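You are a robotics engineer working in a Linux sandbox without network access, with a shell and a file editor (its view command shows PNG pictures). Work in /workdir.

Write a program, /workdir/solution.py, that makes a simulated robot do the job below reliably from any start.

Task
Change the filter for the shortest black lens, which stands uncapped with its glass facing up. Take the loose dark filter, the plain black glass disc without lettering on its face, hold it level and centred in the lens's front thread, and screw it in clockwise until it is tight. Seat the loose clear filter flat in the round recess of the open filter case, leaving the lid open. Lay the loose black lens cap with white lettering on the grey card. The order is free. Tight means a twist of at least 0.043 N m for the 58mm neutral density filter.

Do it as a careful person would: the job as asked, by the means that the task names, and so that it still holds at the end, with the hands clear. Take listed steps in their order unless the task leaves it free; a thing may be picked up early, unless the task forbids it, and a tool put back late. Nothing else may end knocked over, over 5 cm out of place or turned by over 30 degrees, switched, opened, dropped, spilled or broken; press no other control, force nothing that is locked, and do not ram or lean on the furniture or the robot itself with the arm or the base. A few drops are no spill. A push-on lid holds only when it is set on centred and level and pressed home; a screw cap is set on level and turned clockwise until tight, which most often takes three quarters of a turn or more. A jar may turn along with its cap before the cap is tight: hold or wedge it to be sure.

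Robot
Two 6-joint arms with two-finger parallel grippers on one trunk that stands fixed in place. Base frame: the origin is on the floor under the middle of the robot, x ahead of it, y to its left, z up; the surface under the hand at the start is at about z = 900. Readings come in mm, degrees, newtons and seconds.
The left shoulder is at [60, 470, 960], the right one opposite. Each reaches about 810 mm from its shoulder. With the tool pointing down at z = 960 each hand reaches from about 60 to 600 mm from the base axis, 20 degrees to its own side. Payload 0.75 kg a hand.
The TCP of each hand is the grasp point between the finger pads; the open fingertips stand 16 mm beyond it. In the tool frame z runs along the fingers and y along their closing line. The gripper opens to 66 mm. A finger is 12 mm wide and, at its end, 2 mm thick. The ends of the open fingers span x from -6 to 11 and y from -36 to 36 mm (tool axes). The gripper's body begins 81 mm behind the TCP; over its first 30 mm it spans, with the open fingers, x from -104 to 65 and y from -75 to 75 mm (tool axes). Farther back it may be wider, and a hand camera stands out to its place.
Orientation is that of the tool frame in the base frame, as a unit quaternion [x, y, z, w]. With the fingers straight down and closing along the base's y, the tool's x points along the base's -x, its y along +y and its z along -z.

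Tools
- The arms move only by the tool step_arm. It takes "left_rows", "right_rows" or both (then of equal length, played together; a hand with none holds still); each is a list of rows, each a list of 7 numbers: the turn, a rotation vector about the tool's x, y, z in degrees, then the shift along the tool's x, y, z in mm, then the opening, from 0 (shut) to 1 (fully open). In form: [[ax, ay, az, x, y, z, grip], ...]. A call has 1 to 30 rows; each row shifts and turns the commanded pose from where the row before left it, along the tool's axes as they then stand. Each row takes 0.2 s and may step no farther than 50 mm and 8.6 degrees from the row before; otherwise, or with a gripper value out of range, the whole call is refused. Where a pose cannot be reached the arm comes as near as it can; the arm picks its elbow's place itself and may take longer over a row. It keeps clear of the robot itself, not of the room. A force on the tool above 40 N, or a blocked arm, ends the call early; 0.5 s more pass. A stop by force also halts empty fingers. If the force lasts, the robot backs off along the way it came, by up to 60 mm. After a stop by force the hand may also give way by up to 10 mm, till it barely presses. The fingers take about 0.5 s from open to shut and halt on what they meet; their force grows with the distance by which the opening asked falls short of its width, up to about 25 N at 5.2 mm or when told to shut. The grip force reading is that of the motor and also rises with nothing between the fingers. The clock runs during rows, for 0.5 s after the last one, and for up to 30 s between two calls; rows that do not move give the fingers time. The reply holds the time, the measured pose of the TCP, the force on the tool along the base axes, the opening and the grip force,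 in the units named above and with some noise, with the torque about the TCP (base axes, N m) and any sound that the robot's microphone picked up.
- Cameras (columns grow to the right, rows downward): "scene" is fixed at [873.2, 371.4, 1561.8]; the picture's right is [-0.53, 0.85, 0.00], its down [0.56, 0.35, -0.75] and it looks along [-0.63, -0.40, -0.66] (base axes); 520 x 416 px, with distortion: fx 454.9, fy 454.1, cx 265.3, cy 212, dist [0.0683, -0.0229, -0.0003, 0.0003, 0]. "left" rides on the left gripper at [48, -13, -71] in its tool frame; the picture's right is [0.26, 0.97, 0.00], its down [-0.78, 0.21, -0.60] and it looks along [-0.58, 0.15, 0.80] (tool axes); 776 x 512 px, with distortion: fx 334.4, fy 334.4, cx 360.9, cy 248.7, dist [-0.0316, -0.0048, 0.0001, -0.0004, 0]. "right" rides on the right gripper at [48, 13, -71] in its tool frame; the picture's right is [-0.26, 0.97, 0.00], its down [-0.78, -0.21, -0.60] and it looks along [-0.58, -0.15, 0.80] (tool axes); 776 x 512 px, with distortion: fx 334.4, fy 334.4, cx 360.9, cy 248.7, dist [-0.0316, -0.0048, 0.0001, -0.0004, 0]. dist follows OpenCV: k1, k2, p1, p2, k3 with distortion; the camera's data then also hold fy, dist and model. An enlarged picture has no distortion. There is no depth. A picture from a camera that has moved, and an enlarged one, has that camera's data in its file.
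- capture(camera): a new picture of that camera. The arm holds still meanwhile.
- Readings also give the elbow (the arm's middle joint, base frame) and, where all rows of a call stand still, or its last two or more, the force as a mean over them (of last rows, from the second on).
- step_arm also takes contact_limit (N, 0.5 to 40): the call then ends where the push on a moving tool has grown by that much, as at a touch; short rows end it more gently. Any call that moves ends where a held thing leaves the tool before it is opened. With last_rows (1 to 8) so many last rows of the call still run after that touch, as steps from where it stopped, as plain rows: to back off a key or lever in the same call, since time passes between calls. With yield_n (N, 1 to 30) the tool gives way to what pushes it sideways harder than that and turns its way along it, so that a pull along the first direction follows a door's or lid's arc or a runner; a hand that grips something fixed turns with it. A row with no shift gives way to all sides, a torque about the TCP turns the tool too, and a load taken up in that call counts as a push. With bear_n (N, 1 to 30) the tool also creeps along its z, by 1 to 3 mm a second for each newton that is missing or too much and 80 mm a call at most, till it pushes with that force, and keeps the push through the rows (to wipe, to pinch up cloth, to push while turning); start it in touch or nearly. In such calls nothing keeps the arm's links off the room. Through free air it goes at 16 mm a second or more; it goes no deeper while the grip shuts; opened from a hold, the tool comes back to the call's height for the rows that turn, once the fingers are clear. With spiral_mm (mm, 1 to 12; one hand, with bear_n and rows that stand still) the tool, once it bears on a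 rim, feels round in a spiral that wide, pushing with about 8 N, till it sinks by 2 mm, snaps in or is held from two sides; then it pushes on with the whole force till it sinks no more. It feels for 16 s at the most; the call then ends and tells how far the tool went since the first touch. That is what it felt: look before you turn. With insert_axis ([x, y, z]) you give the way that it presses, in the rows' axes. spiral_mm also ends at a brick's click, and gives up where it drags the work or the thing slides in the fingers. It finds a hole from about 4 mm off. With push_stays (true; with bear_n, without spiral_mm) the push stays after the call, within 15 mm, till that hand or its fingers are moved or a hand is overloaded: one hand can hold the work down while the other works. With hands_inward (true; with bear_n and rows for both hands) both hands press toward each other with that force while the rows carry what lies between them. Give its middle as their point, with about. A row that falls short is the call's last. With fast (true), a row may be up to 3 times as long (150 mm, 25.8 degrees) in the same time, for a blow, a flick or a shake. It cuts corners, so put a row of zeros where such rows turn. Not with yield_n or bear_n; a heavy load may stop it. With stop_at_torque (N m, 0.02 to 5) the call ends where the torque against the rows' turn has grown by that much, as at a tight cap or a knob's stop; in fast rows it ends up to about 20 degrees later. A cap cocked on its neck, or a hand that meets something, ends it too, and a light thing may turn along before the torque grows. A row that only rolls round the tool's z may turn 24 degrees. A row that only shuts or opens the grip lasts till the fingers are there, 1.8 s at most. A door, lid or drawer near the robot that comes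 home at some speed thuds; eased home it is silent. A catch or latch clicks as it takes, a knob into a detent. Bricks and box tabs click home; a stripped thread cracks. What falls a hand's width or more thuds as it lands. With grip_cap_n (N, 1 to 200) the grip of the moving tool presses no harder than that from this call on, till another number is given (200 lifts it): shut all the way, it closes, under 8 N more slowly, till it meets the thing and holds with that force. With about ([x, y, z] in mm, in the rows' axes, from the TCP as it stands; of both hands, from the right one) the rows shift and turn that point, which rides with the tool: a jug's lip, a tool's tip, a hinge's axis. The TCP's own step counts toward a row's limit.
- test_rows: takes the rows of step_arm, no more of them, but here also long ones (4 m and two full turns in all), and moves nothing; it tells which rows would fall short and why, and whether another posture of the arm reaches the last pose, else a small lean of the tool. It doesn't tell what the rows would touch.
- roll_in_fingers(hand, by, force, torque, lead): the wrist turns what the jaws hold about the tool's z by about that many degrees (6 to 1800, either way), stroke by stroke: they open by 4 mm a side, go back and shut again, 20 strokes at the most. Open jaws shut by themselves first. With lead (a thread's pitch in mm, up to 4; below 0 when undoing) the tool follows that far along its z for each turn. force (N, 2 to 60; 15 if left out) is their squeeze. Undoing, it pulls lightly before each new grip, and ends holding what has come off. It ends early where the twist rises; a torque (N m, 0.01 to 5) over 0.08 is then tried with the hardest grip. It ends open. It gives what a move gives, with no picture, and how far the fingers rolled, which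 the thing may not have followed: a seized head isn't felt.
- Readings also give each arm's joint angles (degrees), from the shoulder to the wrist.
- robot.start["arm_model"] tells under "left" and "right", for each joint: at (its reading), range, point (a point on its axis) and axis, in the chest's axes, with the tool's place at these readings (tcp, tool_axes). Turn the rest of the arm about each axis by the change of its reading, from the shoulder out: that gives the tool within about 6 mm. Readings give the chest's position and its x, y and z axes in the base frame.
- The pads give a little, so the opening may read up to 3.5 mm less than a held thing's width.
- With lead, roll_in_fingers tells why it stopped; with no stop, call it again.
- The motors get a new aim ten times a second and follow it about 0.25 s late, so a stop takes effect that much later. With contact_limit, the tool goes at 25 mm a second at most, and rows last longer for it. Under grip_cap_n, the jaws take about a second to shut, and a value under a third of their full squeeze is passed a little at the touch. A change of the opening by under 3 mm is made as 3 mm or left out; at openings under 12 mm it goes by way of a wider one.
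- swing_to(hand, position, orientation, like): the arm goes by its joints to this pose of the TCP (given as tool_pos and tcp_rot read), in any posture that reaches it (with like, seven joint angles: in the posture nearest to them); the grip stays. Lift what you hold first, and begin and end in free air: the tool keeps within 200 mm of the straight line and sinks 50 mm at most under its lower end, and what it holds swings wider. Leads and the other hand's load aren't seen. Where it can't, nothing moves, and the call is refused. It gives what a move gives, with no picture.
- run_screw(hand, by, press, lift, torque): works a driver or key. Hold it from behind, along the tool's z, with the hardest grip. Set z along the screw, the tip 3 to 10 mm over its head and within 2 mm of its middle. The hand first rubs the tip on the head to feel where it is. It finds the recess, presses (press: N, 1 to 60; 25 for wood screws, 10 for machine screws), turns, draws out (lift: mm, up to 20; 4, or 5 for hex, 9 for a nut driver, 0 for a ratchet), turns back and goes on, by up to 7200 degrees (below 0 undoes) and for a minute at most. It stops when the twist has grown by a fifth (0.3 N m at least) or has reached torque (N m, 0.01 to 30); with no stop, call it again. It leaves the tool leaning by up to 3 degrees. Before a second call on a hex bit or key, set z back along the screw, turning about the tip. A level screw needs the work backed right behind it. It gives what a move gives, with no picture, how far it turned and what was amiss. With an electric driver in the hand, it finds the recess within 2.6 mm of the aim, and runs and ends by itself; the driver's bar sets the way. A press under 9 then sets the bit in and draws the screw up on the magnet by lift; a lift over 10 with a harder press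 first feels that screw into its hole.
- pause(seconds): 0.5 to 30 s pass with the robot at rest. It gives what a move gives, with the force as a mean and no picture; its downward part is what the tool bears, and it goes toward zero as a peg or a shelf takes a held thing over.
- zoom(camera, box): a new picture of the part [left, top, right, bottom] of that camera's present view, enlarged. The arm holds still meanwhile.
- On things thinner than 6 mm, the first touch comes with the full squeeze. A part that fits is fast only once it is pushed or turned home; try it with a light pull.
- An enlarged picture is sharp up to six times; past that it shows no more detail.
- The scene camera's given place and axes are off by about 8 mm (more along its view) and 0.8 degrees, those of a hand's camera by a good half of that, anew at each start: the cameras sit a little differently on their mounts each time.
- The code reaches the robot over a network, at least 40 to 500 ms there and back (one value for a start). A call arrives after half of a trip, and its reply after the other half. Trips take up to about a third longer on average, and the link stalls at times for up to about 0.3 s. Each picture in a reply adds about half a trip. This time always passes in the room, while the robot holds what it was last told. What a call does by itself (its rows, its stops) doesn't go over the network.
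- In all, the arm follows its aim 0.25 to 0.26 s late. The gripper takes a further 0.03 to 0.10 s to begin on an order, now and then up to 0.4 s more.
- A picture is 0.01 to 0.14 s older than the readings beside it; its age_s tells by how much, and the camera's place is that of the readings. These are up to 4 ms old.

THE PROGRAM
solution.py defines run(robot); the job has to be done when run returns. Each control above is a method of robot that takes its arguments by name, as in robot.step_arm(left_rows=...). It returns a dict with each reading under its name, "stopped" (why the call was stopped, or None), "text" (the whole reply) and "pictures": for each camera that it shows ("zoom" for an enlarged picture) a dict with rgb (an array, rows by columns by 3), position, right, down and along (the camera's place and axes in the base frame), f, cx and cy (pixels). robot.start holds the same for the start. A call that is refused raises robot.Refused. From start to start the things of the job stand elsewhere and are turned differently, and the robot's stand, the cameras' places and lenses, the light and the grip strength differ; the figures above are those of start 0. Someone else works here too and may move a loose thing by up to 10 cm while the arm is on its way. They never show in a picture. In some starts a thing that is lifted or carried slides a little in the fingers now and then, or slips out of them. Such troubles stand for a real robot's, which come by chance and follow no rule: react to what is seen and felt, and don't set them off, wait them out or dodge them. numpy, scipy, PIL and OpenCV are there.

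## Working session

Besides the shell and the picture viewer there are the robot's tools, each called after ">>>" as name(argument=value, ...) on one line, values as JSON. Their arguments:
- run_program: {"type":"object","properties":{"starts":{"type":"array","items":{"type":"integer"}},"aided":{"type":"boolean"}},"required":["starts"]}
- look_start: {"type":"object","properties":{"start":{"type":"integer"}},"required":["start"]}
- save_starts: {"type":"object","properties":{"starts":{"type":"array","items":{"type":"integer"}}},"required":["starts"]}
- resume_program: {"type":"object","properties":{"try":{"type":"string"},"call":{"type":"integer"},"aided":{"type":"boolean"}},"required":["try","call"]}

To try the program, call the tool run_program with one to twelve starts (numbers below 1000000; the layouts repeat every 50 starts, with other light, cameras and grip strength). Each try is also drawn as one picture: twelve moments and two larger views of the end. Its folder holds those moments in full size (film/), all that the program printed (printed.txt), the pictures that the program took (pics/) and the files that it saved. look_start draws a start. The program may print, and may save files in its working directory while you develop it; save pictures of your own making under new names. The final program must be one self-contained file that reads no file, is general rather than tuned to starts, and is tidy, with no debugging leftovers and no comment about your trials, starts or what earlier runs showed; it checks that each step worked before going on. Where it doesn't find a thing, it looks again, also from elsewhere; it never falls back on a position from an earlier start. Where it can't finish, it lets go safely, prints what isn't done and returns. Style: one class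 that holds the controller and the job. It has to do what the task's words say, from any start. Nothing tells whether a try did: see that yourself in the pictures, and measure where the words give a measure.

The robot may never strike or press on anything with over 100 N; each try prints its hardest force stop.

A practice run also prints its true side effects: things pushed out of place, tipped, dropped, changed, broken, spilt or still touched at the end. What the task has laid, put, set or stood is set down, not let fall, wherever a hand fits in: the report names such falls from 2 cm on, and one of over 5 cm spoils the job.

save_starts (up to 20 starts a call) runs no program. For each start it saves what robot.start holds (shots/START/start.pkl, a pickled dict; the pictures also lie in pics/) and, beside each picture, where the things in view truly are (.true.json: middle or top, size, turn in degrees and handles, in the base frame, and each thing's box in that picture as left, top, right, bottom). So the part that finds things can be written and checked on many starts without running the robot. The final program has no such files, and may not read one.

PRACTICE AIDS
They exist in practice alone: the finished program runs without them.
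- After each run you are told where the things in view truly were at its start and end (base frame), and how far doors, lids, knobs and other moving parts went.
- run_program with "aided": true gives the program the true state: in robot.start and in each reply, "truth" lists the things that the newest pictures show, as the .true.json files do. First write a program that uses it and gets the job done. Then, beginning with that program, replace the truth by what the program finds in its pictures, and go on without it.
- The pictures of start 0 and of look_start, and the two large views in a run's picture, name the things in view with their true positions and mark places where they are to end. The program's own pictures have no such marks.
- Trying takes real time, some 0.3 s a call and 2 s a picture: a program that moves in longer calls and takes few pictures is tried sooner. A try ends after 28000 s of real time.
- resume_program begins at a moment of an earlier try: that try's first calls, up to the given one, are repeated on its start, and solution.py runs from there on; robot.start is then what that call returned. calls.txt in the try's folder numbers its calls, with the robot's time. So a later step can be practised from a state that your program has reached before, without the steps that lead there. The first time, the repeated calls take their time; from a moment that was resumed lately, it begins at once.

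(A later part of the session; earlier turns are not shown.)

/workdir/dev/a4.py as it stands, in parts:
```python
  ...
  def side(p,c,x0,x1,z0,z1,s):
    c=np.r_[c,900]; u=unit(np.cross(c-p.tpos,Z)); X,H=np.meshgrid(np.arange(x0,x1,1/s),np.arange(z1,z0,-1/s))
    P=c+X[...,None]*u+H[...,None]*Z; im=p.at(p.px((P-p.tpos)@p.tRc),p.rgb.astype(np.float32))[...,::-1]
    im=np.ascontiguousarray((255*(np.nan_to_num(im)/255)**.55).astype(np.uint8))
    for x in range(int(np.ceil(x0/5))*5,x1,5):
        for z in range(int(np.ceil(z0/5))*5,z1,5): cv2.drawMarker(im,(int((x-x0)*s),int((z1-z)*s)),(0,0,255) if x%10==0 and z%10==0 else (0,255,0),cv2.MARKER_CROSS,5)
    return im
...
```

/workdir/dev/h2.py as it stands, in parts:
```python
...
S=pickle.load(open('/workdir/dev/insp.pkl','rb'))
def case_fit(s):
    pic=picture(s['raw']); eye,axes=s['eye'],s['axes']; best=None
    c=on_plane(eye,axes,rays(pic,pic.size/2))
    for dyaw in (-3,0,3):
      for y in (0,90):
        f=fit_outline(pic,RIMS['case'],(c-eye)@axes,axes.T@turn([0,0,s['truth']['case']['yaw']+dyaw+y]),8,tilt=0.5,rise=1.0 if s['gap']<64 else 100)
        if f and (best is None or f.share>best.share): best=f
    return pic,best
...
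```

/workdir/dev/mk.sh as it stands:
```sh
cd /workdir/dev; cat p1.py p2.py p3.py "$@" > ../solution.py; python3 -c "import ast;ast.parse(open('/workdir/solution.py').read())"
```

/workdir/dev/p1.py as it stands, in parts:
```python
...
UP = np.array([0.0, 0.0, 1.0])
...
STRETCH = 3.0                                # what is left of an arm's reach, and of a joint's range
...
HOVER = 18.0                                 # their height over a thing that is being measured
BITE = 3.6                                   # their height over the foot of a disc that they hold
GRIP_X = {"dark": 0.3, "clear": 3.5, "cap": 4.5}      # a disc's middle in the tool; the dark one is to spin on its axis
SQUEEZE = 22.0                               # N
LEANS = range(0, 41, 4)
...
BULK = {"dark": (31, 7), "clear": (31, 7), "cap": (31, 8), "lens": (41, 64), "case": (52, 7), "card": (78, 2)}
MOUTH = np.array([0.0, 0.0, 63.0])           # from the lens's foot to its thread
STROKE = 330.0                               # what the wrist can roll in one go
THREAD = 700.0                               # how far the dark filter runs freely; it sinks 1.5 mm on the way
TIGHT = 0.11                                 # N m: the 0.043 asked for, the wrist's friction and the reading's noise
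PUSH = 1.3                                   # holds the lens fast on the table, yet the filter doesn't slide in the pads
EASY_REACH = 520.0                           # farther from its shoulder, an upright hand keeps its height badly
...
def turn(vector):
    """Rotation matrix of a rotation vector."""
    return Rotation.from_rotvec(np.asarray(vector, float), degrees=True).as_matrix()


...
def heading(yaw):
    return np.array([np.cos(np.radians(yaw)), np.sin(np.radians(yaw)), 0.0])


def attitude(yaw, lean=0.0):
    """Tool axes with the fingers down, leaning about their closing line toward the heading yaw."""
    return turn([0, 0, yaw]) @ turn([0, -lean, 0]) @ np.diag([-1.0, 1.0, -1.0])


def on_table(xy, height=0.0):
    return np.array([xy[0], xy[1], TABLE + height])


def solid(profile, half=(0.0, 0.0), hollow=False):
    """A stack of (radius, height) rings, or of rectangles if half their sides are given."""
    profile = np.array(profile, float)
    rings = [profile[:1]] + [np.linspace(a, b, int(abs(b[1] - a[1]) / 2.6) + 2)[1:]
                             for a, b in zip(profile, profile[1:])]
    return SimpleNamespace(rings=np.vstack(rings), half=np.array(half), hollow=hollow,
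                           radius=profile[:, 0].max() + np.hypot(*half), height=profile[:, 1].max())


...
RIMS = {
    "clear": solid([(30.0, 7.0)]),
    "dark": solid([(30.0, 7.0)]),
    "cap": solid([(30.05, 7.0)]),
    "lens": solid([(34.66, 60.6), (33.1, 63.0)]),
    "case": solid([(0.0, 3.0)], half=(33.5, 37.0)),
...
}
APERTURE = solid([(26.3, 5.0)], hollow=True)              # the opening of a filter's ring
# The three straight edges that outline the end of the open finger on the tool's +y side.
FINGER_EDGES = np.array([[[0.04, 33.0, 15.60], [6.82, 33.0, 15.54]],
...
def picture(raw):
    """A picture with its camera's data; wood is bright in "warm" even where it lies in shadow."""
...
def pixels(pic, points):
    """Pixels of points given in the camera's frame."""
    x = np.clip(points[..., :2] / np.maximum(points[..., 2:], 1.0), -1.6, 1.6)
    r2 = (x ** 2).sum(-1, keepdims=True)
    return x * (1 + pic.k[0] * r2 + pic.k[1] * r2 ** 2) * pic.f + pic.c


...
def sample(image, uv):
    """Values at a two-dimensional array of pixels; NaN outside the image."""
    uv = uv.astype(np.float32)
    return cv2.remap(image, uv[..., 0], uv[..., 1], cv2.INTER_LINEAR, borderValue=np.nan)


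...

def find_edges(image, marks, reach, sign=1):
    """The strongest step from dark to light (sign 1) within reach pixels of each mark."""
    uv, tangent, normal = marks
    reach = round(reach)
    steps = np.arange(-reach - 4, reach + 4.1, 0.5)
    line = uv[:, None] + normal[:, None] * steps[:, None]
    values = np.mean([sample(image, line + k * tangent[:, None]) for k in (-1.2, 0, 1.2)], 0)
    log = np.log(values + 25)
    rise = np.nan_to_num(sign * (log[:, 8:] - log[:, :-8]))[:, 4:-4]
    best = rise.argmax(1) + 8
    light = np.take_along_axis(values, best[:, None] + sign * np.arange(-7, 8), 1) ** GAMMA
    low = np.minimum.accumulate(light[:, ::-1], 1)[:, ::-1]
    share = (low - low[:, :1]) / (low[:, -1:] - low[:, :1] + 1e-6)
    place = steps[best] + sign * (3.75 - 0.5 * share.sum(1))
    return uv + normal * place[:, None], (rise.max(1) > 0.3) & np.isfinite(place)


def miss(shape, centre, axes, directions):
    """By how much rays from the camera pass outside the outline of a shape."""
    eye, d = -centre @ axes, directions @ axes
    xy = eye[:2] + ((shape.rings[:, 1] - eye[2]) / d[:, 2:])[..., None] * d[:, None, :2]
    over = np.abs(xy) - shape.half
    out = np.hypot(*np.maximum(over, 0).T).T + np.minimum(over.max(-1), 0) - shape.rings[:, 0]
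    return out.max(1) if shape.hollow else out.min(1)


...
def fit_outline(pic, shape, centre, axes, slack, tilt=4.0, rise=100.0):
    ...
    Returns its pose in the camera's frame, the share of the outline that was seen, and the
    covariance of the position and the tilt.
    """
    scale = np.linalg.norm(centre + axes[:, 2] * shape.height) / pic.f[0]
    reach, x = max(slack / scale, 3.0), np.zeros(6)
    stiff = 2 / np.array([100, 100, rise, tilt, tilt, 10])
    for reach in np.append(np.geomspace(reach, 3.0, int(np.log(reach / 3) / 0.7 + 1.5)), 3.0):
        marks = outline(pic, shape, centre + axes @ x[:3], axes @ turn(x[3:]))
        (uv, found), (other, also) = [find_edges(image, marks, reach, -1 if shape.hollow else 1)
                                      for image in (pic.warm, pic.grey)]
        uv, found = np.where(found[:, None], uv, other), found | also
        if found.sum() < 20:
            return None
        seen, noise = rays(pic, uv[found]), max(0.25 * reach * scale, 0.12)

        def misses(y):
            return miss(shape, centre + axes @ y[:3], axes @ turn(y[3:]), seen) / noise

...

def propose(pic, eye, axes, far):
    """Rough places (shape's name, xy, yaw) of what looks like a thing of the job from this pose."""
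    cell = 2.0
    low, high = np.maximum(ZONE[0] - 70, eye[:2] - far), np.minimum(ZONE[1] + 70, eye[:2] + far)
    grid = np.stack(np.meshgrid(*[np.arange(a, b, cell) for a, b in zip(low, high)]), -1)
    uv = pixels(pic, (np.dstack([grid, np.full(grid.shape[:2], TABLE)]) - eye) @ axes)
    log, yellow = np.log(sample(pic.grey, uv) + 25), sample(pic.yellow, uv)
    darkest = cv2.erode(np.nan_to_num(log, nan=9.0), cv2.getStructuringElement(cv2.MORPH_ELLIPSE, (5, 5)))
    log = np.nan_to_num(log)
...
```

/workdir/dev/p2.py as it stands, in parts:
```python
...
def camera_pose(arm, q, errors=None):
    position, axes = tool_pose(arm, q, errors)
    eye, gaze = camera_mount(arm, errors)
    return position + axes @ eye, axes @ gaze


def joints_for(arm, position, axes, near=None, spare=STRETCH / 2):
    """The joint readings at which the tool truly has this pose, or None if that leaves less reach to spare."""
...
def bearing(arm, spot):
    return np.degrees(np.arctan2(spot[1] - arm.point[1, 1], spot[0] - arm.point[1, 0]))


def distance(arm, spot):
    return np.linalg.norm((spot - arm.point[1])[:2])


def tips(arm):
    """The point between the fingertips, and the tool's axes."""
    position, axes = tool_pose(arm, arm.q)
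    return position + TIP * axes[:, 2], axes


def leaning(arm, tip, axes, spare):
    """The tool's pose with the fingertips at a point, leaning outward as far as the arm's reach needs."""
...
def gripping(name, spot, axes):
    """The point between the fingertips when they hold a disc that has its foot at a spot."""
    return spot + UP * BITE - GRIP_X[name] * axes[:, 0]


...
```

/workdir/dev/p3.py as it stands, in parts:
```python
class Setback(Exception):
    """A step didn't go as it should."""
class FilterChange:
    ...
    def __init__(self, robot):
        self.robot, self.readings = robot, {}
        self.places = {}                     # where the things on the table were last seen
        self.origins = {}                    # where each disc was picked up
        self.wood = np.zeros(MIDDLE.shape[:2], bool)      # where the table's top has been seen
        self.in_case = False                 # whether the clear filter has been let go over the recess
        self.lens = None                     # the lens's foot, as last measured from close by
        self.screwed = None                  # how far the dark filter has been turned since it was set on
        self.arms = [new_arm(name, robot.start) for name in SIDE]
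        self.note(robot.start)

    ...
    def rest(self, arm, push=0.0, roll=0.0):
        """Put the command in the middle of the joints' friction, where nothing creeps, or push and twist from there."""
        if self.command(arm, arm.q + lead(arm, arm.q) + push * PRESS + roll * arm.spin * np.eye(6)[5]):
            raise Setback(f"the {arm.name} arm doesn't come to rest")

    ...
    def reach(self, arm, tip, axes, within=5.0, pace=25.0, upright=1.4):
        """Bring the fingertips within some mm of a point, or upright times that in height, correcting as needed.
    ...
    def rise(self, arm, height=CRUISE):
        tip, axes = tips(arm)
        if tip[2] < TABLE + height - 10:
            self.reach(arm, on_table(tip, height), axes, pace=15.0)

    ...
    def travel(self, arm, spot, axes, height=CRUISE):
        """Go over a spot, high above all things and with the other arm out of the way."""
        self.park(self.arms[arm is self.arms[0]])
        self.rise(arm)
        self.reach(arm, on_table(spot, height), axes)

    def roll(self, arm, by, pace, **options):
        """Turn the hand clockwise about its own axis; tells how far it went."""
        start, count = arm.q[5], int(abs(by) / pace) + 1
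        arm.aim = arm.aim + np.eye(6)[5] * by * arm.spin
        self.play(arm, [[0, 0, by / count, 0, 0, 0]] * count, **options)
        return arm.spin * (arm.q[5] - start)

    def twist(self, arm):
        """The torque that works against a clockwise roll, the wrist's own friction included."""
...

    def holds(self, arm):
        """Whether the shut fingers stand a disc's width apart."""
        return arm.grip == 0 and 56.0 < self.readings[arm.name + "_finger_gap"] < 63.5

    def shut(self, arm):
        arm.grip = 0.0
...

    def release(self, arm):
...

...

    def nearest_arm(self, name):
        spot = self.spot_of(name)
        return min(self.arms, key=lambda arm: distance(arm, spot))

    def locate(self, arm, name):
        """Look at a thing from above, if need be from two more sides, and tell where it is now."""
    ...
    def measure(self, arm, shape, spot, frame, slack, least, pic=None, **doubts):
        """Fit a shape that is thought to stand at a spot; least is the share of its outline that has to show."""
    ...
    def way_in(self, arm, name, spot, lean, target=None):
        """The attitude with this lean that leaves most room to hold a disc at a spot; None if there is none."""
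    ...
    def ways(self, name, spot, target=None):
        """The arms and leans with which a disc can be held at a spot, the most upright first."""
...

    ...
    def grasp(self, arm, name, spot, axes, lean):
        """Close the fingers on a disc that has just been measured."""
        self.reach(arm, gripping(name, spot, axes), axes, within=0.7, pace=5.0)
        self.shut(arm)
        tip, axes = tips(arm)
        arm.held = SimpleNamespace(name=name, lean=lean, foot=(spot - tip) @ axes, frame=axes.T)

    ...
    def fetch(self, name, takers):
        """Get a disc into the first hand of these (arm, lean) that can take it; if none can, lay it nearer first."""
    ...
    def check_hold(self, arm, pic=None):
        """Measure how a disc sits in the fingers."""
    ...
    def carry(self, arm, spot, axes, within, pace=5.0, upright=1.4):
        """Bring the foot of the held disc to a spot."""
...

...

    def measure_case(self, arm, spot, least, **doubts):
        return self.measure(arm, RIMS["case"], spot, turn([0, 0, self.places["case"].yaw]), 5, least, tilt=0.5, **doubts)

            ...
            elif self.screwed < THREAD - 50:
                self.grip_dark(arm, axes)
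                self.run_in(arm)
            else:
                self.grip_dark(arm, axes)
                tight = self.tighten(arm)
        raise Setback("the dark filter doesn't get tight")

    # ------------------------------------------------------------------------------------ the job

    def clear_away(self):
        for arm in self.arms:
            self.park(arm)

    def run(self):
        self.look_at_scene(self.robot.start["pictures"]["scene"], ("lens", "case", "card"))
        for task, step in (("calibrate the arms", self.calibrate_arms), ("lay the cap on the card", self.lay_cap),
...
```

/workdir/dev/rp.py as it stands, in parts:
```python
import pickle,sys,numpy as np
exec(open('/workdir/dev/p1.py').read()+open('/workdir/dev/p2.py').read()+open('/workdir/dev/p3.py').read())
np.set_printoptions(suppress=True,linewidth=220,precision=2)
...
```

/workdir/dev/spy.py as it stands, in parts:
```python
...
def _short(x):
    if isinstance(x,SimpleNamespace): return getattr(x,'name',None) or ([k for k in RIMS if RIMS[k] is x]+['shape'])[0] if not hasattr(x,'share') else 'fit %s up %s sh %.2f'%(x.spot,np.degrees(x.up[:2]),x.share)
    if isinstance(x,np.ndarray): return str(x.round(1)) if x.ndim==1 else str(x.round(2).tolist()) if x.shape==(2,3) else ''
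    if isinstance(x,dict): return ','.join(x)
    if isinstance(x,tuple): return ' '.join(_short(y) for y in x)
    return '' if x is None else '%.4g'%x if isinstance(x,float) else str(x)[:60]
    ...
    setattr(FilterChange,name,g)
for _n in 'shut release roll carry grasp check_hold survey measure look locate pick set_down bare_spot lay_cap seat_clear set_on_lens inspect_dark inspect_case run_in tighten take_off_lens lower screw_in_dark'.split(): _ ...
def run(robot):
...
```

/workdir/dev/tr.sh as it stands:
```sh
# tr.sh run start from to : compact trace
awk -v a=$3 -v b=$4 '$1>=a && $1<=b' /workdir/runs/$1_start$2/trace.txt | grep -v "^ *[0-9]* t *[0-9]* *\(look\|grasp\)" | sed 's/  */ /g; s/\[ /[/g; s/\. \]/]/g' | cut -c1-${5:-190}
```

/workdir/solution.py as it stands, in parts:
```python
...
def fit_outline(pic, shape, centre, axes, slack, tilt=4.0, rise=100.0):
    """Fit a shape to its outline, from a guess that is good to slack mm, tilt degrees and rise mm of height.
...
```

```bash
cd /workdir; cp dev/p1.py dev/p1_029.py; cp dev/p3.py dev/p3_029.py; python3 - <<'E'
import re
def sub(s,a,b,n=1):
    assert s.count(a)>=1,a
    assert n==0 or s.count(a)==n,(a,s.count(a))
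    return s.replace(a,b)
p=open('dev/p1.py').read()
p=sub(p,'''BITE = 3.6                                   # their height over the foot of a disc that they hold
GRIP_X = {"dark": 0.3, "clear": 3.5, "cap": 4.5}      # a disc's middle in the tool; the dark one is to spin on its axis
''','''# A held disc's foot: along the tool's x (the dark one is to spin on its axis), and under the fingertips.
GRIPS = {"dark": (0.3, 3.1), "clear": (3.5, 3.3), "cap": (4.5, 3.4)}
''')
p=sub(p,'''MOUTH = np.array([0.0, 0.0, 63.0])           # from the lens's foot to its thread
''','''RECESS = np.array([0.0, 0.0, 3.0])           # from the case's foot to the floor of its recess
PLAY = 0.85                                  # farther off the middle, a filter rests on the recess's edge
MOUTH = np.array([0.0, 0.0, 63.0])           # from the lens's foot to its thread
''')
p=sub(p,'''def solid(profile, half=(0.0, 0.0), hollow=False):''','''def solid(profile, half=(0.0, 0.0)):''')
p=sub(p,'''half=np.array(half), hollow=hollow,
''','''half=np.array(half),
''')
p=sub(p,'''APERTURE = solid([(26.3, 5.0)], hollow=True)              # the opening of a filter's ring
''','''# The edge of a filter's glass: its radius as it appears, its height, and whether the ring is the lighter side.
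GLASS = {"dark": (26.3, 5.0, 1), "clear": (26.4, 5.0, -1)}
''')
p=sub(p,'''def find_edges(image, marks, reach, sign=1):
    """The strongest step from dark to light (sign 1) within reach pixels of each mark."""''','''def find_edges(image, marks, reach):
    """The strongest step from dark to light within reach pixels of each mark."""''')
p=sub(p,"np.nan_to_num(sign * (log[:, 8:] - log[:, :-8]))","np.nan_to_num(log[:, 8:] - log[:, :-8])")
p=sub(p,"best[:, None] + sign * np.arange(-7, 8)","best[:, None] + np.arange(-7, 8)")
p=sub(p,"steps[best] + sign * (3.75 - 0.5 * share.sum(1))","steps[best] + 3.75 - 0.5 * share.sum(1)")
p=sub(p,'''    out = np.hypot(*np.maximum(over, 0).T).T + np.minimum(over.max(-1), 0) - shape.rings[:, 0]
    return out.max(1) if shape.hollow else out.min(1)
''','''    return (np.hypot(*np.maximum(over, 0).T).T + np.minimum(over.max(-1), 0) - shape.rings[:, 0]).min(1)
''')
p=sub(p,'''[find_edges(image, marks, reach, -1 if shape.hollow else 1)
                                      for image in (pic.warm, pic.grey)]''','''[find_edges(image, marks, reach) for image in (pic.warm, pic.grey)]''')
p=sub(p,'''def propose(pic, eye, axes, far):''','''def find_glass(pic, eye, axes, name, spot, rise):
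    """The foot of a filter that lies near a spot and up to rise mm higher or lower, by the edge of its glass, or None."""
    radius, height, sign = GLASS[name]
    log, out = np.log(pic.grey + 15), np.array([heading(a) for a in range(0, 360, 5)])
    ray = spot + UP * height - eye
    for span, step, depth in ((6.0, 0.25, 0.0), (0.6, 0.1, rise)):
        grid = np.mgrid[-span:span + 0.01:step, -span:span + 0.01:step, -depth:depth + 0.01:0.1].reshape(3, -1).T
        spots = spot + grid @ [[1, 0, 0], [0, 1, 0], ray / ray[2]]
        inner, outer = [sample(log, pixels(pic, (spots[:, None] + UP * height + r * out - eye) @ axes))
                        for r in (radius - 0.45, radius + 0.45)]
        votes = np.clip(np.nan_to_num(2 * sign * (outer - inner)), -0.4, 1).mean(1)
        spot = spots[votes > votes.max() - 0.01].mean(0)
    return spot if votes.max() > 0.5 else None


def propose(pic, eye, axes, far):''')
open('dev/p1.py','w').write(p)
p=open('dev/p2.py').read()
p=sub(p,"    return spot + UP * BITE - GRIP_X[name] * axes[:, 0]\n","    along, over = GRIPS[name]\n    return spot + UP * over - along * axes[:, 0]\n")
open('dev/p2.py','w').write(p)
p=open('dev/p3.py').read()
p=sub(p,'''        self.in_case = False                 # whether the clear filter has been let go over the recess
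''','')
p=sub(p,'''        self.lens = None                     # the lens's foot, as last measured from close by
        self.screwed = None                  # how far''','''        self.lens = on_table((0, 0))         # the lens's foot, as last measured from close by
        self.screwed = 0.0                   # how far''')
p=sub(p,"56.0 < self.readings","54.5 < self.readings")
p=sub(p,"axes, within=0.7, pace=5.0)","axes, within=0.7, pace=5.0, upright=1.0)")
a=p.index("    def measure_case("); b=p.index("    # ------------------------------------------------------------------------------------ the job")
p=p[:a]+'''    def measure_case(self, arm, spot, least):
        """The middle of the recess's floor, and the picture that shows it."""
        fit = self.measure(arm, RIMS["case"], spot, turn([0, 0, self.places["case"].yaw]), 5, least, tilt=0.5, rise=1.0)
        return fit.spot + RECESS, fit.pic

    def inspect_case(self, arm, spot):
        """How far the clear filter lies off the middle of the recess, from each of two sides that it is seen from."""
        offsets = []
        for swing in (60, -60):
            self.travel(arm, spot, attitude(bearing(arm, spot) + swing))
            floor, pic = self.measure_case(arm, spot, 0.5)
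            foot = find_glass(pic, *camera_pose(arm, arm.q), "clear", floor, 0.0)
            if foot is not None:
                offsets.append(foot - floor)
        return offsets

    def set_in_case(self, arm, spot, axes, allowance):
        """Set the held filter into the recess, allowing for how far it is apt to land off its aim."""
        self.carry(arm, spot + UP * 13, axes, 1.2, pace=10.0)
        floor, pic = self.measure_case(arm, spot, 0.4)
        tip, facing = tips(arm)
        foot = find_glass(pic, *camera_pose(arm, arm.q), "clear", tip + facing @ arm.held.foot, 2.0)
        if foot is None:
            raise Setback("the clear filter has shifted in the fingers")
        arm.held.foot = (foot - tip) @ facing
        self.carry(arm, floor - allowance + UP * 5, axes, 0.8, upright=2.0)
        self.carry(arm, floor - allowance + UP * 1.4, axes, 0.4, upright=2.0)
        self.release(arm)

    def seat_clear(self):
        spot = self.locate(self.nearest_arm("case"), "case")
        takers = self.ways("clear", spot + RECESS, "case")
        (arm, lean), allowance = takers[0], np.zeros(3)
        for _ in range(6):
            offsets = self.inspect_case(arm, spot) if self.taken("clear") else []
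            if offsets and np.linalg.norm(offsets, axis=1).max() < PLAY:
                return
            if not offsets:
                arm, lean = self.fetch("clear", takers)
            axes = self.way_in(arm, "clear", spot + RECESS, lean, "case")
            if axes is None:
                raise Setback("there is no way into the case")
            self.travel(arm, spot, axes)
            if offsets:
                offset = np.mean(offsets, 0)
                allowance += np.clip(0.5 * offset, -0.6, 0.6)
                self.reach(arm, spot + UP * 28, axes, within=2.0, pace=15.0)
                self.grasp(arm, "clear", self.measure_case(arm, spot, 0.5)[0] + offset + UP * 0.7, axes, lean)
            self.set_in_case(arm, spot, axes, allowance)
        raise Setback("the clear filter doesn't sink into the recess")

    # ----------------------------------------------------------------------------------- the lens

    def hover_over_lens(self, arm, way=1):
        """Go just above the lens, with the wrist wound up for a stroke clockwise (way 1) or back; tells that attitude."""
        mouth, ahead = self.lens + MOUTH, bearing(arm, self.lens)
        q = joints_for(arm, *leaning(arm, mouth, attitude(ahead), STRETCH))
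        axes = attitude(ahead + way * STROKE / 2 + arm.spin * q[5])
        self.rise(arm, MOUTH[2] + HOVER + 4)
        self.reach(arm, mouth + UP * (HOVER + 2), axes, within=2.0, pace=10.0, upright=2.0)
        return axes

    def measure_lens(self, arm):
        """Measure anew where the lens stands, while the dark filter hides a part of it; tells the picture."""
        fit = self.measure(arm, RIMS["lens"], self.lens, np.eye(3), 6, 0.36, tilt=0.02, rise=0.02)
        self.lens = fit.spot
        self.places["lens"].spot = on_table(self.lens)
        return fit.pic

    def inspect_dark(self, arm):
        """From the lens's mouth to the foot of the dark filter; None if that isn't on the lens."""
        pic = self.measure_lens(arm)
        foot = find_glass(pic, *camera_pose(arm, arm.q), "dark", self.lens + MOUTH - UP, 2.5)
        return None if foot is None else foot - self.lens - MOUTH

    def grip_dark(self, arm, offset, axes):
        self.reach(arm, self.lens + MOUTH + np.append(offset[:2], 2.7), axes, within=0.9, pace=3.0, upright=1.0)
        self.shut(arm)

    def run_in(self, arm):
        """Turn the gripped filter by a stroke, and let go; a lens that stands far off is slid nearer by its filter."""
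        self.rest(arm, PUSH)
        self.screwed += self.roll(arm, min(STROKE, THREAD - self.screwed), 11.5, stop_at_torque=0.06)
        self.rest(arm)
        excess = distance(arm, self.lens) - EASY_REACH
        offset = self.inspect_dark(arm) if excess > 8 and not self.slid else None
        if offset is not None and offset[2] < -0.4:
            self.slid = True
            tip, axes = tips(arm)
            self.reach(arm, tip - min(excess, 30) * heading(bearing(arm, tip)), axes, within=2.5, pace=4.0)
            self.rest(arm, PUSH)
            self.rest(arm)
            self.lens[:2] += (tips(arm)[0] - tip)[:2]
        self.release(arm)

    def tighten(self, arm):
        """Turn the gripped filter bit by bit, and let go; tells whether it has stood the twist that counts as tight.

        Fingertips that come near the lens's rim might turn the lens itself, so their twist doesn't count.
        """
        firm = 0
        for step in range(int(STROKE / 10)):
            if step % 6 == 0:
                self.rest(arm, PUSH + np.clip((self.screwed - THREAD - 40) / 300, 0, 0.6), roll=0.5)
            self.screwed += self.roll(arm, 10, 4.0)
            if (tips(arm)[0] - self.lens - MOUTH)[2] < 0.9:
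                break
            firm = firm + 1 if self.twist(arm) > TIGHT else 0
            if firm == 2:
                break
        self.rest(arm, roll=0.6)
        self.release(arm)
        return firm == 2

    def set_on_lens(self, arm):
        """Set the held filter level and centred on the lens's thread, and give it its first stroke."""
        axes = self.hover_over_lens(arm)
        self.check_hold(arm, self.measure_lens(arm))
        self.carry(arm, self.lens + MOUTH + UP * 7, axes, 1.2, upright=2.0)
        self.carry(arm, self.lens + MOUTH + UP * 1.5, axes, 0.7, upright=2.4)
        arm.held, self.screwed = None, 0.0
        self.run_in(arm)

    def take_off_lens(self, arm, offset):
        """Undo a filter that hasn't caught the thread as it should, and keep it in the hand."""
        for _ in range(int(min(self.screwed, THREAD + 60) / STROKE + 1.1)):
            self.release(arm)
            self.grip_dark(arm, offset, self.hover_over_lens(arm, -1))
            self.rest(arm, PUSH)
            self.roll(arm, -STROKE, 11.5)
            self.rest(arm)
        tip, axes = tips(arm)
        arm.held = SimpleNamespace(name="dark", lean=0, foot=np.array([0, 0, (tip - self.lens - MOUTH)[2]]), frame=axes.T)

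    def screw_in_dark(self):
        arm, tight = self.nearest_arm("lens"), False
        self.lens[:2] = self.locate(arm, "lens")[:2]
        for _ in range(12):
            axes = self.hover_over_lens(arm)
            offset = self.inspect_dark(arm) if self.taken("dark") else None
            if offset is None:
                self.lens = self.measure(arm, RIMS["lens"], self.lens, np.eye(3), 4, 0.7, tilt=1.0, rise=1.0).spot
                self.fetch("dark", [(arm, 0)])
                self.travel(arm, self.lens, attitude(bearing(arm, self.lens)))
            elif np.linalg.norm(offset[:2]) > 1.2 or offset[2] > -0.8 and (tight or self.screwed > 2 * THREAD):
                self.take_off_lens(arm, offset)
            elif tight:
                return
            else:
                self.grip_dark(arm, offset, axes)
            if arm.held:
                self.set_on_lens(arm)
            elif self.screwed < THREAD - 50:
                self.run_in(arm)
            else:
                tight = self.tighten(arm)
                continue
            tight = False
        raise Setback("the dark filter doesn't get tight")

'''+p[b:]
p=sub(p,'''        self.arms = [new_arm''','''        self.slid = False                    # whether the lens has been slid nearer
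        self.arms = [new_arm''')
p=sub(p,'''    def nearest_arm(self, name):''','''    def taken(self, name):
        """Whether a disc has been picked up and not been seen on the table since."""
        return name in self.origins and name not in self.places

    def nearest_arm(self, name):''')
open('dev/p3.py','w').write(p)
s=open('dev/spy.py').read()
s=s.replace("inspect_case run_in","inspect_case set_in_case run_in").replace("    if isinstance(x,tuple):","    if isinstance(x,(tuple,list)):")
open('dev/spy.py','w').write(s)
E
sed -n '/def screw_in_dark/,/the job/p' dev/p3.py | head -5; grep -n "BITE\|GRIP_X\|APERTURE\|hollow\|over_rim" dev/p[123].py
```

```text
    def screw_in_dark(self):
        arm, tight = self.nearest_arm("lens"), False
        self.lens[:2] = self.locate(arm, "lens")[:2]
        for _ in range(12):
            axes = self.hover_over_lens(arm)
```

```bash
cd /workdir; python3 - <<'E'
p=open('dev/p3.py').read()
a=p.index("            if offset is None:\n                self.lens = self.measure"); b=p.index('        raise Setback("the dark filter doesn\'t get tight")')
p=p[:a]+'''            felt_tight, tight = tight, False
            if offset is None:
                self.lens = self.measure(arm, RIMS["lens"], self.lens, np.eye(3), 4, 0.7, tilt=1.0, rise=1.0).spot
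                self.fetch("dark", [(arm, 0)])
                self.travel(arm, self.lens, attitude(bearing(arm, self.lens)))
                self.set_on_lens(arm)
            elif np.linalg.norm(offset[:2]) > 1.2 or (offset[2] > -0.8 and (felt_tight or self.screwed > 2 * THREAD)):
                self.take_off_lens(arm, offset)
                self.set_on_lens(arm)
            elif felt_tight:
                return
            elif self.screwed < THREAD - 50:
                self.grip_dark(arm, offset, axes)
                self.run_in(arm)
            else:
                self.grip_dark(arm, offset, axes)
                tight = self.tighten(arm)
'''+p[b:]
open('dev/p3.py','w').write(p)
E
sh dev/mk.sh spy.py; python3 -m pyflakes solution.py 2>&1 | head; cat > dev/h5.py <<'E'
exec(open("/workdir/dev/h2.py").read().rsplit("if __name__",1)[0])
for s in S[::3]:
    t=s['truth']; eye,axes=s['eye'],s['axes']; t0=time.time()
    if 'seat_clear' in s['tag'] and 'pick' not in s['tag'] and 'check_hold' not in s['tag']:
        pic,f=case_fit(s); floor=eye+axes@f.centre+RECESS
        if s['gap']<64: o=find_glass(pic,eye,axes,'clear',s['tip']+s['A']@[3.5,0,3.3],2.0); print('hand',s['d'],s['i'],(o-s['tip'])@s['A'])
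        else: o=find_glass(pic,eye,axes,'clear',floor,0.0); print('case',s['d'],s['i'],o-floor,t['clear']['tilt'])
    elif 'inspect_dark' in s['tag'] and s['i']<620:
        pic=picture(s['raw']); f=fit_outline(pic,RIMS['lens'],(on_table(s['tip'])-eye)@axes,axes.T,6,tilt=0.02,rise=0.02); m=eye+axes@f.centre+MOUTH
        print('lens',s['d'],s['i'],find_glass(pic,eye,axes,'dark',m-UP,2.5)-m,'%.1fs'%(time.time()-t0))
E
python3 dev/h5.py
```

```text
python3.13: No module named pyflakes
case s/021_start0 234 [ 0.19 -0.15  0.  ] 0
case s/023_start0 218 [ 0.41  0.01 -0.  ] 0
case s/023_start2 306 [ 0.06 -0.49 -0.  ] 0
case s/023_start5 209 [-0.05  0.05  0.  ] 0
lens 025_start28 162 [ 0.2   0.08 -0.93] 0.2s
lens s/025_start5 156 [0.14 0.07 0.39] 0.1s
case s/029_start0 162 [ 1.07 -0.16  0.  ] 1
case s/029_start0 186 [0.25 0.25 0.  ] 0
lens s/029_start0 441 [ 0.12  0.12 -1.02] 0.1s
lens s/029_start0 588 [-0.03 -0.04 -1.33] 0.1s
hand 029_start44 193 [ 4.03 -0.08  3.45]
case 029_start44 216 [ 0.64 -0.76  0.  ] 1
lens 029_start44 587 [ 0.3  -0.03 -1.17] 0.1s
hand s/029_start5 171 [3.03 0.11 4.04]
lens s/029_start5 500 [ 0.11  0.08 -1.22] 0.1s
lens s/029_start5 599 [ 0.1   0.06 -0.62] 0.1s
```

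```bash
cd /workdir; sh dev/tr.sh 029 44 1 182 175 | grep -v "measure\|shut\|release" ; sh dev/tr.sh 029 44 439 512 175 | grep -v "shut"
```

```text
 59 t 111 survey left [59] -> [-0. -0. 0.1 0.2 -1.6 0. -0. 0.1 0. 0. -0. 0.6 -0.1 1.8 5.4 -0.5 -0.1 -0.3]
116 t 229 survey right [57] -> [-0. -0.3 0.1 0.5 1.6 0.4 -0. -0.1 -0. 0. -0. -3.1 -2.6 -5.2 3.4 -0. -0.4 -0.2]
121 t 243 locate left card [5] -> [616.7 160. 900] 
124 t 252 locate left cap [3] -> [293.2 -141. 900] 
129 t 259 pick left cap 28 [8] -> !! a thing isn't where it was expected 
129 t 259 lay_cap [13] -> !! a thing isn't where it was expected 
134 t 271 locate left card [3] -> [616.7 160.1 900] 
140 t 283 locate left cap [6] -> [334.2 -62.7 900] 
151 t 302 check_hold left [1] -> foot [7.41 -0.22 2.91]
151 t 302 pick left cap 28 [17] -> 
158 t 319 carry left [616.7 160.1 914] [2] -> tip [621.4 158.2 921.2] tilt [23.7 -12.9] q5 0 gap 59.0 Fz -5.0 tw 0.033
160 t 323 carry left [616.7 160.1 904] [2] -> tip [621.3 159. 911] tilt [23.8 -12.9] q5 0 gap 59.0 Fz -3.4 tw 0.009
163 t 329 set_down left [616.7 160.1 902] [12] -> 
166 t 333 locate left card [3] -> [616.6 160. 900] 
169 t 337 locate left cap [3] -> [618.7 160.4 900] 
169 t 337 lay_cap [38] -> 
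172 t 345 locate left case [3] -> [385.2 446.2 900] 
175 t 350 locate left clear [3] -> [376.7 278.9 900] 
441 t 926 locate left lens [3] -> [384.7 79.8 900] 
445 t 937 measure left lens [384.7 79.8 900] [1] -> fit [384.82 79.71 900.08] up [-0.12 -0.16] sh 0.91 lens[380, 80]/-90/0/908
445 t 937 bare_spot dark [(namespace(name='right', at=array([0.05, -19.24, 90.76, [(namespace(name='left', at=array([37.27, -6.42, 86.7 , [0] -> [260. 0. 900.] right 12 
453 t 957 locate right dark [8] -> [445.6 -20.7 900] 
458 t 965 measure right dark [445.6 -20.7 900] [1] -> fit [444.55 -21.1 901.01] up [0.08 -0.21] sh 1.00 dark[450, -20]/-90/0/900
465 t 976 measure right dark [445.3 -20.6 929] [1] -> fit [445.21 -21.91 929.46] up [-0.88 -2.46] sh 0.73 dark[451, -19]/-90/1/928
465 t 976 check_hold right [1] -> foot [2.15 0.22 3.64]
465 t 976 pick right dark 12 [20] -> 
471 t 990 carry right [260. 0. 912.] [2] -> tip [260.2 0.2 912.9] tilt [4.5 10.4] q5 -1 gap 56.2 Fz -3.0 tw -0.025
473 t 993 carry right [260. 0. 902.] [2] -> tip [260.4 0.8 905.8] tilt [4.6 11] q5 -1 gap 56.4 Fz -0.5 tw -0.009
474 t 995 release right [1] -> tip [260.7 1.1 905.5] tilt [4.7 11.1] q5 -1 gap 66.0 Fz 2.1 tw -0.037 lens[380, 80]/-90/0/908 dark[267, 8]/-113/0/900
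476 t 999 set_down right [260. 0. 900.] [11] -> 
482 t1016 locate left dark [6] -> [271. 9.4 900] 
487 t1024 measure left dark [271. 9.4 900] [1] -> fit [271.1 8.34 900.36] up [-0.5 0.2] sh 0.97 dark[267, 8]/-113/0/900
494 t1034 measure left dark [270.7 9. 925.4] [1] -> fit [271.37 8.79 925.46] up [-0.18 0.31] sh 0.85 dark[267, 8]/-113/0/925
494 t1034 check_hold left [1] -> foot [0.37 -0.08 2.66]
494 t1034 pick left dark 0 [18] -> 
502 t1053 measure left lens [384.8 79.7 900.1] [1] -> fit [384.76 79.82 900.08] up [0. -0.] sh 0.79 dark[380, 80]/67/3/978 lens[380, 80]/-90/0/908
502 t1053 measure left dark [385. 79.4 980.3] [0] -> fit [384.79 79.71 980.05] up [-0.35 2.01] sh 0.84 dark[380, 80]/67/3/978 lens[380, 80]/-90/0/908
502 t1053 check_hold left shape [0] -> foot [0.03 0.02 2.91]
504 t1056 carry left [384.8 79.8 970.1] [2] -> tip [384.5 80.4 974.7] tilt [-0.1 0] q5 165 gap 58.8 Fz -5.6 tw -0.001
508 t1061 carry left [384.8 79.8 964.6] [4] -> tip [385.2 79.3 967.6] tilt [-0. -0.2] q5 165 gap 58.8 Fz -2.3 tw 0.063
510 t1074 roll left 330 11.5 [1] -> 329.6 tip [384.9 80. 964.8] tilt [-0.2 0.1] q5 -165 gap 58.8 Fz 10.3 tw 0.055 lens[380, 80]/-93/0/908 dark[380, 80]/97/0/962
512 t1077 release left [1] -> tip [384.5 79.6 965.3] tilt [-0.2 0.1] q5 -165 gap 66.0 Fz -3.5 tw -0.026 lens[380, 80]/-93/0/908 dark[380, 80]/97/0/962
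512 t1077 run_in left [4] -> 329.5760536673764
512 t1077 set_on_lens left [14] -> 
```

>>> run_program(starts=[2,31,28,7], aided=true)

```text
start 2: the program ran to its end; ended at 573 s after 366 calls; force stops 0; side effects: none; picture: runs/030_start2/film.png
truly, at the start (base frame, mm): standard prime lens middle [430.0, -70.0, 936.0], turned -90.0 degrees; 58mm UV filter middle [443.0, 137.0, 903.0], turned -108.0 degrees; 58mm UV filter case top [473.0, 300.0, 903.0], turned -77.0 degrees; standard prime front cap middle [422.0, -235.0, 904.0], turned 11.0 degrees; plastic grey card middle [603.0, 124.0, 901.0], turned -97.0 degrees; standard lens focus ring middle [430.0, -70.0, 949.0], turned to 0.0 degrees (shut 0.0, open 110.0); standard prime rear cap middle [430.0, -70.0, 907.0], turned -90.0 degrees; 58mm UV filter case lid middle [396.0, 282.0, 905.0], turned to 175.0 degrees (shut 0.0, open 175.0); 58mm neutral density filter middle [500.0, -170.0, 903.0], turned -90.0 degrees; 58mm UV filter case middle [473.0, 300.0, 904.0], turned -77.0 degrees
truly, at the end (base frame, mm): standard prime lens middle [414.0, -88.0, 936.0], turned -110.0 degrees; 58mm UV filter middle [474.0, 300.0, 907.0], turned -29.0 degrees; 58mm UV filter case top [473.0, 300.0, 903.0], turned -77.0 degrees; standard prime front cap middle [606.0, 122.0, 906.0], turned 49.0 degrees; plastic grey card middle [604.0, 124.0, 901.0], turned -97.0 degrees; 58mm UV filter case lid middle [396.0, 282.0, 905.0], turned to 175.0 degrees (shut 0.0, open 175.0); 58mm UV filter case middle [473.0, 300.0, 904.0], turned -77.0 degrees; 58mm neutral density filter middle [414.0, -88.0, 965.0], turned 6.0 degrees; standard lens focus ring middle [414.0, -88.0, 949.0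], turned to 0.0 degrees (shut 0.0, open 110.0)
truly, parts that move: standard lens focus ring turns from 0 (shut) to 110 (open) degrees: 0 at the start, 0 to 0 on the way, 0 at the end; 58mm UV filter case lid turns from 0 (shut) to 175 (open) degrees: 175 at the start, 175 to 175 on the way, 175 at the end; 58mm polarizing filter case lid turns from 0 (shut) to 175 (open) degrees: -0 at the start, -0 to -0 on the way, -0 at the end; 58mm polarizer ring turns from 0 (shut) to 360 (open) degrees: 0 at the start, 0 to 0 on the way, 0 at the end; 82mm UV filter case lid turns from 0 (shut) to 175 (open) degrees: -0 at the start, -0 to -0 on the way, -0 at the end; 58mm neutral density filter case lid turns from 0 (shut) to 175 (open) degrees: -0 at the start, -0 to -0 on the way, -0 at the end; 77mm polarizing filter case lid turns from 0 (shut) to 175 (open) degrees: -0 at the start, -0 to -0 on the way, -0 at the end; 77mm polarizer ring turns from 0 (shut) to 360 (open) degrees: -0 at the start, -0 to -0 on the way, -0 at the end
Trying to lay the cap on the card: a thing isn't where it was expected

start 31: the program ran to its end; ended at 516 s after 283 calls; force stops 0; side effects: none; picture: runs/030_start31/film.png
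truly, at the start (base frame, mm): standard prime lens middle [380.0, -220.0, 936.0], turned -90.0 degrees; 58mm UV filter middle [372.0, 7.0, 903.0], turned -8.0 degrees; 58mm UV filter case top [579.0, 128.0, 903.0], turned -116.0 degrees; standard prime front cap middle [378.0, -321.0, 904.0], turned 172.0 degrees; plastic grey card middle [594.0, -107.0, 901.0], turned 120.0 degrees; standard lens focus ring middle [380.0, -220.0, 949.0], turned to 0.0 degrees (shut 0.0, open 110.0); standard prime rear cap middle [380.0, -220.0, 907.0], turned -90.0 degrees; 58mm neutral density filter middle [450.0, -320.0, 903.0], turned -90.0 degrees; 58mm UV filter case lid middle [508.0, 163.0, 905.0], turned to 175.0 degrees (shut 0.0, open 175.0)
truly, at the end (base frame, mm): standard prime lens middle [380.0, -220.0, 936.0], turned -93.0 degrees; 58mm UV filter middle [579.0, 130.0, 907.0], turned 16.0 degrees; 58mm UV filter case top [579.0, 130.0, 903.0], turned -115.0 degrees; standard prime front cap middle [594.0, -108.0, 906.0], turned 166.0 degrees; plastic grey card middle [594.0, -107.0, 901.0], turned 120.0 degrees; 58mm neutral density filter middle [380.0, -220.0, 965.0], turned 16.0 degrees; standard lens focus ring middle [380.0, -220.0, 949.0], turned to 0.0 degrees (shut 0.0, open 110.0); standard prime rear cap middle [380.0, -220.0, 907.0], turned -93.0 degrees
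truly, parts that move: standard lens focus ring turns from 0 (shut) to 110 (open) degrees: 0 at the start, 0 to 0 on the way, 0 at the end; 58mm UV filter case lid turns from 0 (shut) to 175 (open) degrees: 175 at the start, 175 to 175 on the way, 175 at the end; 58mm polarizing filter case lid turns from 0 (shut) to 175 (open) degrees: -0 at the start, -0 to -0 on the way, -0 at the end; 58mm polarizer ring turns from 0 (shut) to 360 (open) degrees: 0 at the start, 0 to 0 on the way, 0 at the end; 82mm UV filter case lid turns from 0 (shut) to 175 (open) degrees: -0 at the start, -0 to -0 on the way, -0 at the end; 58mm neutral density filter case lid turns from 0 (shut) to 175 (open) degrees: -0 at the start, -0 to -0 on the way, -0 at the end; 77mm polarizing filter case lid turns from 0 (shut) to 175 (open) degrees: -0 at the start, -0 to -0 on the way, -0 at the end; 77mm polarizer ring turns from 0 (shut) to 360 (open) degrees: -0 at the start, -0 to -0 on the way, -0 at the end

start 28: the program ran to its end; ended at 624 s after 309 calls; force stops 0; side effects: none; picture: runs/030_start28/film.png
truly, at the start (base frame, mm): standard prime lens middle [380.0, -220.0, 936.0], turned -90.0 degrees; 58mm UV filter middle [408.0, 0.0, 903.0], turned -63.0 degrees; 58mm UV filter case top [414.0, 268.0, 903.0], turned 66.0 degrees; standard prime front cap middle [272.0, -339.0, 904.0], turned 66.0 degrees; plastic grey card middle [615.0, -93.0, 901.0], turned 161.0 degrees; standard lens focus ring middle [380.0, -220.0, 949.0], turned to 0.0 degrees (shut 0.0, open 110.0); standard prime rear cap middle [380.0, -220.0, 907.0], turned -90.0 degrees; 58mm neutral density filter middle [450.0, -320.0, 903.0], turned -90.0 degrees; 58mm UV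 filter case middle [414.0, 268.0, 904.0], turned 66.0 degrees; 58mm UV filter case lid middle [486.0, 236.0, 905.0], turned to 175.0 degrees (shut 0.0, open 175.0); 58mm neutral density filter case lid middle [650.0, -327.0, 922.0], turned to -0.0 degrees (shut 0.0, open 175.0); 58mm neutral density filter case middle [652.0, -326.0, 913.0], turned -71.0 degrees
truly, at the end (base frame, mm): standard prime lens middle [376.0, -219.0, 936.0], turned -98.0 degrees; 58mm UV filter middle [414.0, 269.0, 907.0], turned -39.0 degrees; 58mm UV filter case top [414.0, 268.0, 903.0], turned 66.0 degrees; standard prime front cap middle [615.0, -94.0, 906.0], turned 43.0 degrees; plastic grey card middle [615.0, -93.0, 901.0], turned 161.0 degrees; 58mm neutral density filter middle [376.0, -219.0, 965.0], turned 8.0 degrees; standard lens focus ring middle [376.0, -219.0, 949.0], turned to 0.0 degrees (shut 0.0, open 110.0); 58mm UV filter case middle [414.0, 268.0, 904.0], turned 66.0 degrees; standard prime rear cap middle [376.0, -219.0, 907.0], turned -98.0 degrees; 58mm UV filter case lid middle [486.0, 236.0, 905.0], turned to 175.0 degrees (shut 0.0, open 175.0)
truly, parts that move: standard lens focus ring turns from 0 (shut) to 110 (open) degrees: 0 at the start, 0 to 0 on the way, 0 at the end; 58mm UV filter case lid turns from 0 (shut) to 175 (open) degrees: 175 at the start, 175 to 175 on the way, 175 at the end; 58mm neutral density filter case lid turns from 0 (shut) to 175 (open) degrees: -0 at the start, -0 to -0 on the way, -0 at the end; 58mm polarizing filter case lid turns from 0 (shut) to 175 (open) degrees: -0 at the start, -0 to -0 on the way, -0 at the end; 58mm polarizer ring turns from 0 (shut) to 360 (open) degrees: 0 at the start, 0 to 0 on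 the way, 0 at the end; 82mm UV filter case lid turns from 0 (shut) to 175 (open) degrees: -0 at the start, -0 to -0 on the way, -0 at the end; 77mm polarizing filter case lid turns from 0 (shut) to 175 (open) degrees: -0 at the start, -0 to -0 on the way, -0 at the end; 77mm polarizer ring turns from 0 (shut) to 360 (open) degrees: -0 at the start, -0 to -0 on the way, -0 at the end
Trying to lay the cap on the card: a thing isn't where it was expected
Trying to seat the clear filter in the case: the clear is out of this hand's reach

start 7: the program ran to its end; ended at 549 s after 324 calls; force stops 0; side effects: none; picture: runs/030_start7/film.png
truly, at the start (base frame, mm): standard prime lens middle [430.0, -170.0, 936.0], turned -90.0 degrees; 58mm UV filter middle [437.0, 18.0, 903.0], turned -26.0 degrees; 58mm UV filter case top [446.0, 128.0, 903.0], turned -73.0 degrees; standard prime front cap middle [326.0, -211.0, 904.0], turned -39.0 degrees; plastic grey card middle [563.0, -152.0, 901.0], turned -158.0 degrees; standard lens focus ring middle [430.0, -170.0, 949.0], turned to 0.0 degrees (shut 0.0, open 110.0); standard prime rear cap middle [430.0, -170.0, 907.0], turned -90.0 degrees; 58mm neutral density filter middle [500.0, -270.0, 903.0], turned -90.0 degrees; 58mm UV filter case middle [446.0, 128.0, 904.0], turned -73.0 degrees; 58mm UV filter case lid middle [371.0, 105.0, 905.0], turned to 175.0 degrees (shut 0.0, open 175.0); 58mm neutral density filter case lid middle [700.0, -277.0, 922.0], turned to -0.0 degrees (shut 0.0, open 175.0); 58mm neutral density filter case middle [702.0, -276.0, 913.0], turned -71.0 degrees
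truly, at the end (base frame, mm): standard prime lens middle [429.0, -171.0, 936.0], turned -104.0 degrees; 58mm UV filter middle [446.0, 128.0, 907.0], turned -2.0 degrees; 58mm UV filter case top [446.0, 128.0, 903.0], turned -73.0 degrees; standard prime front cap middle [565.0, -152.0, 906.0], turned -70.0 degrees; plastic grey card middle [563.0, -152.0, 901.0], turned -158.0 degrees; 58mm neutral density filter middle [429.0, -171.0, 965.0], turned -15.0 degrees; standard lens focus ring middle [429.0, -171.0, 949.0], turned to 0.0 degrees (shut 0.0, open 110.0); standard prime rear cap middle [429.0, -171.0, 907.0], turned -104.0 degrees; 58mm UV filter case lid middle [371.0, 105.0, 905.0], turned to 175.0 degrees (shut 0.0, open 175.0)
truly, parts that move: standard lens focus ring turns from 0 (shut) to 110 (open) degrees: 0 at the start, 0 to 0 on the way, 0 at the end; 58mm UV filter case lid turns from 0 (shut) to 175 (open) degrees: 175 at the start, 175 to 175 on the way, 175 at the end; 58mm neutral density filter case lid turns from 0 (shut) to 175 (open) degrees: -0 at the start, -0 to -0 on the way, -0 at the end; 58mm polarizing filter case lid turns from 0 (shut) to 175 (open) degrees: -0 at the start, -0 to -0 on the way, -0 at the end; 58mm polarizer ring turns from 0 (shut) to 360 (open) degrees: 0 at the start, 0 to 0 on the way, 0 at the end; 82mm UV filter case lid turns from 0 (shut) to 175 (open) degrees: -0 at the start, -0 to -0 on the way, -0 at the end; 77mm polarizing filter case lid turns from 0 (shut) to 175 (open) degrees: -0 at the start, -0 to -0 on the way, -0 at the end; 77mm polarizer ring turns from 0 (shut) to 360 (open) degrees: -0 at the start, -0 to -0 on the way, -0 at the end
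Trying to lay the cap on the card: a thing isn't where it was expected
Trying to seat the clear filter in the case: the clear is out of this hand's reach
```

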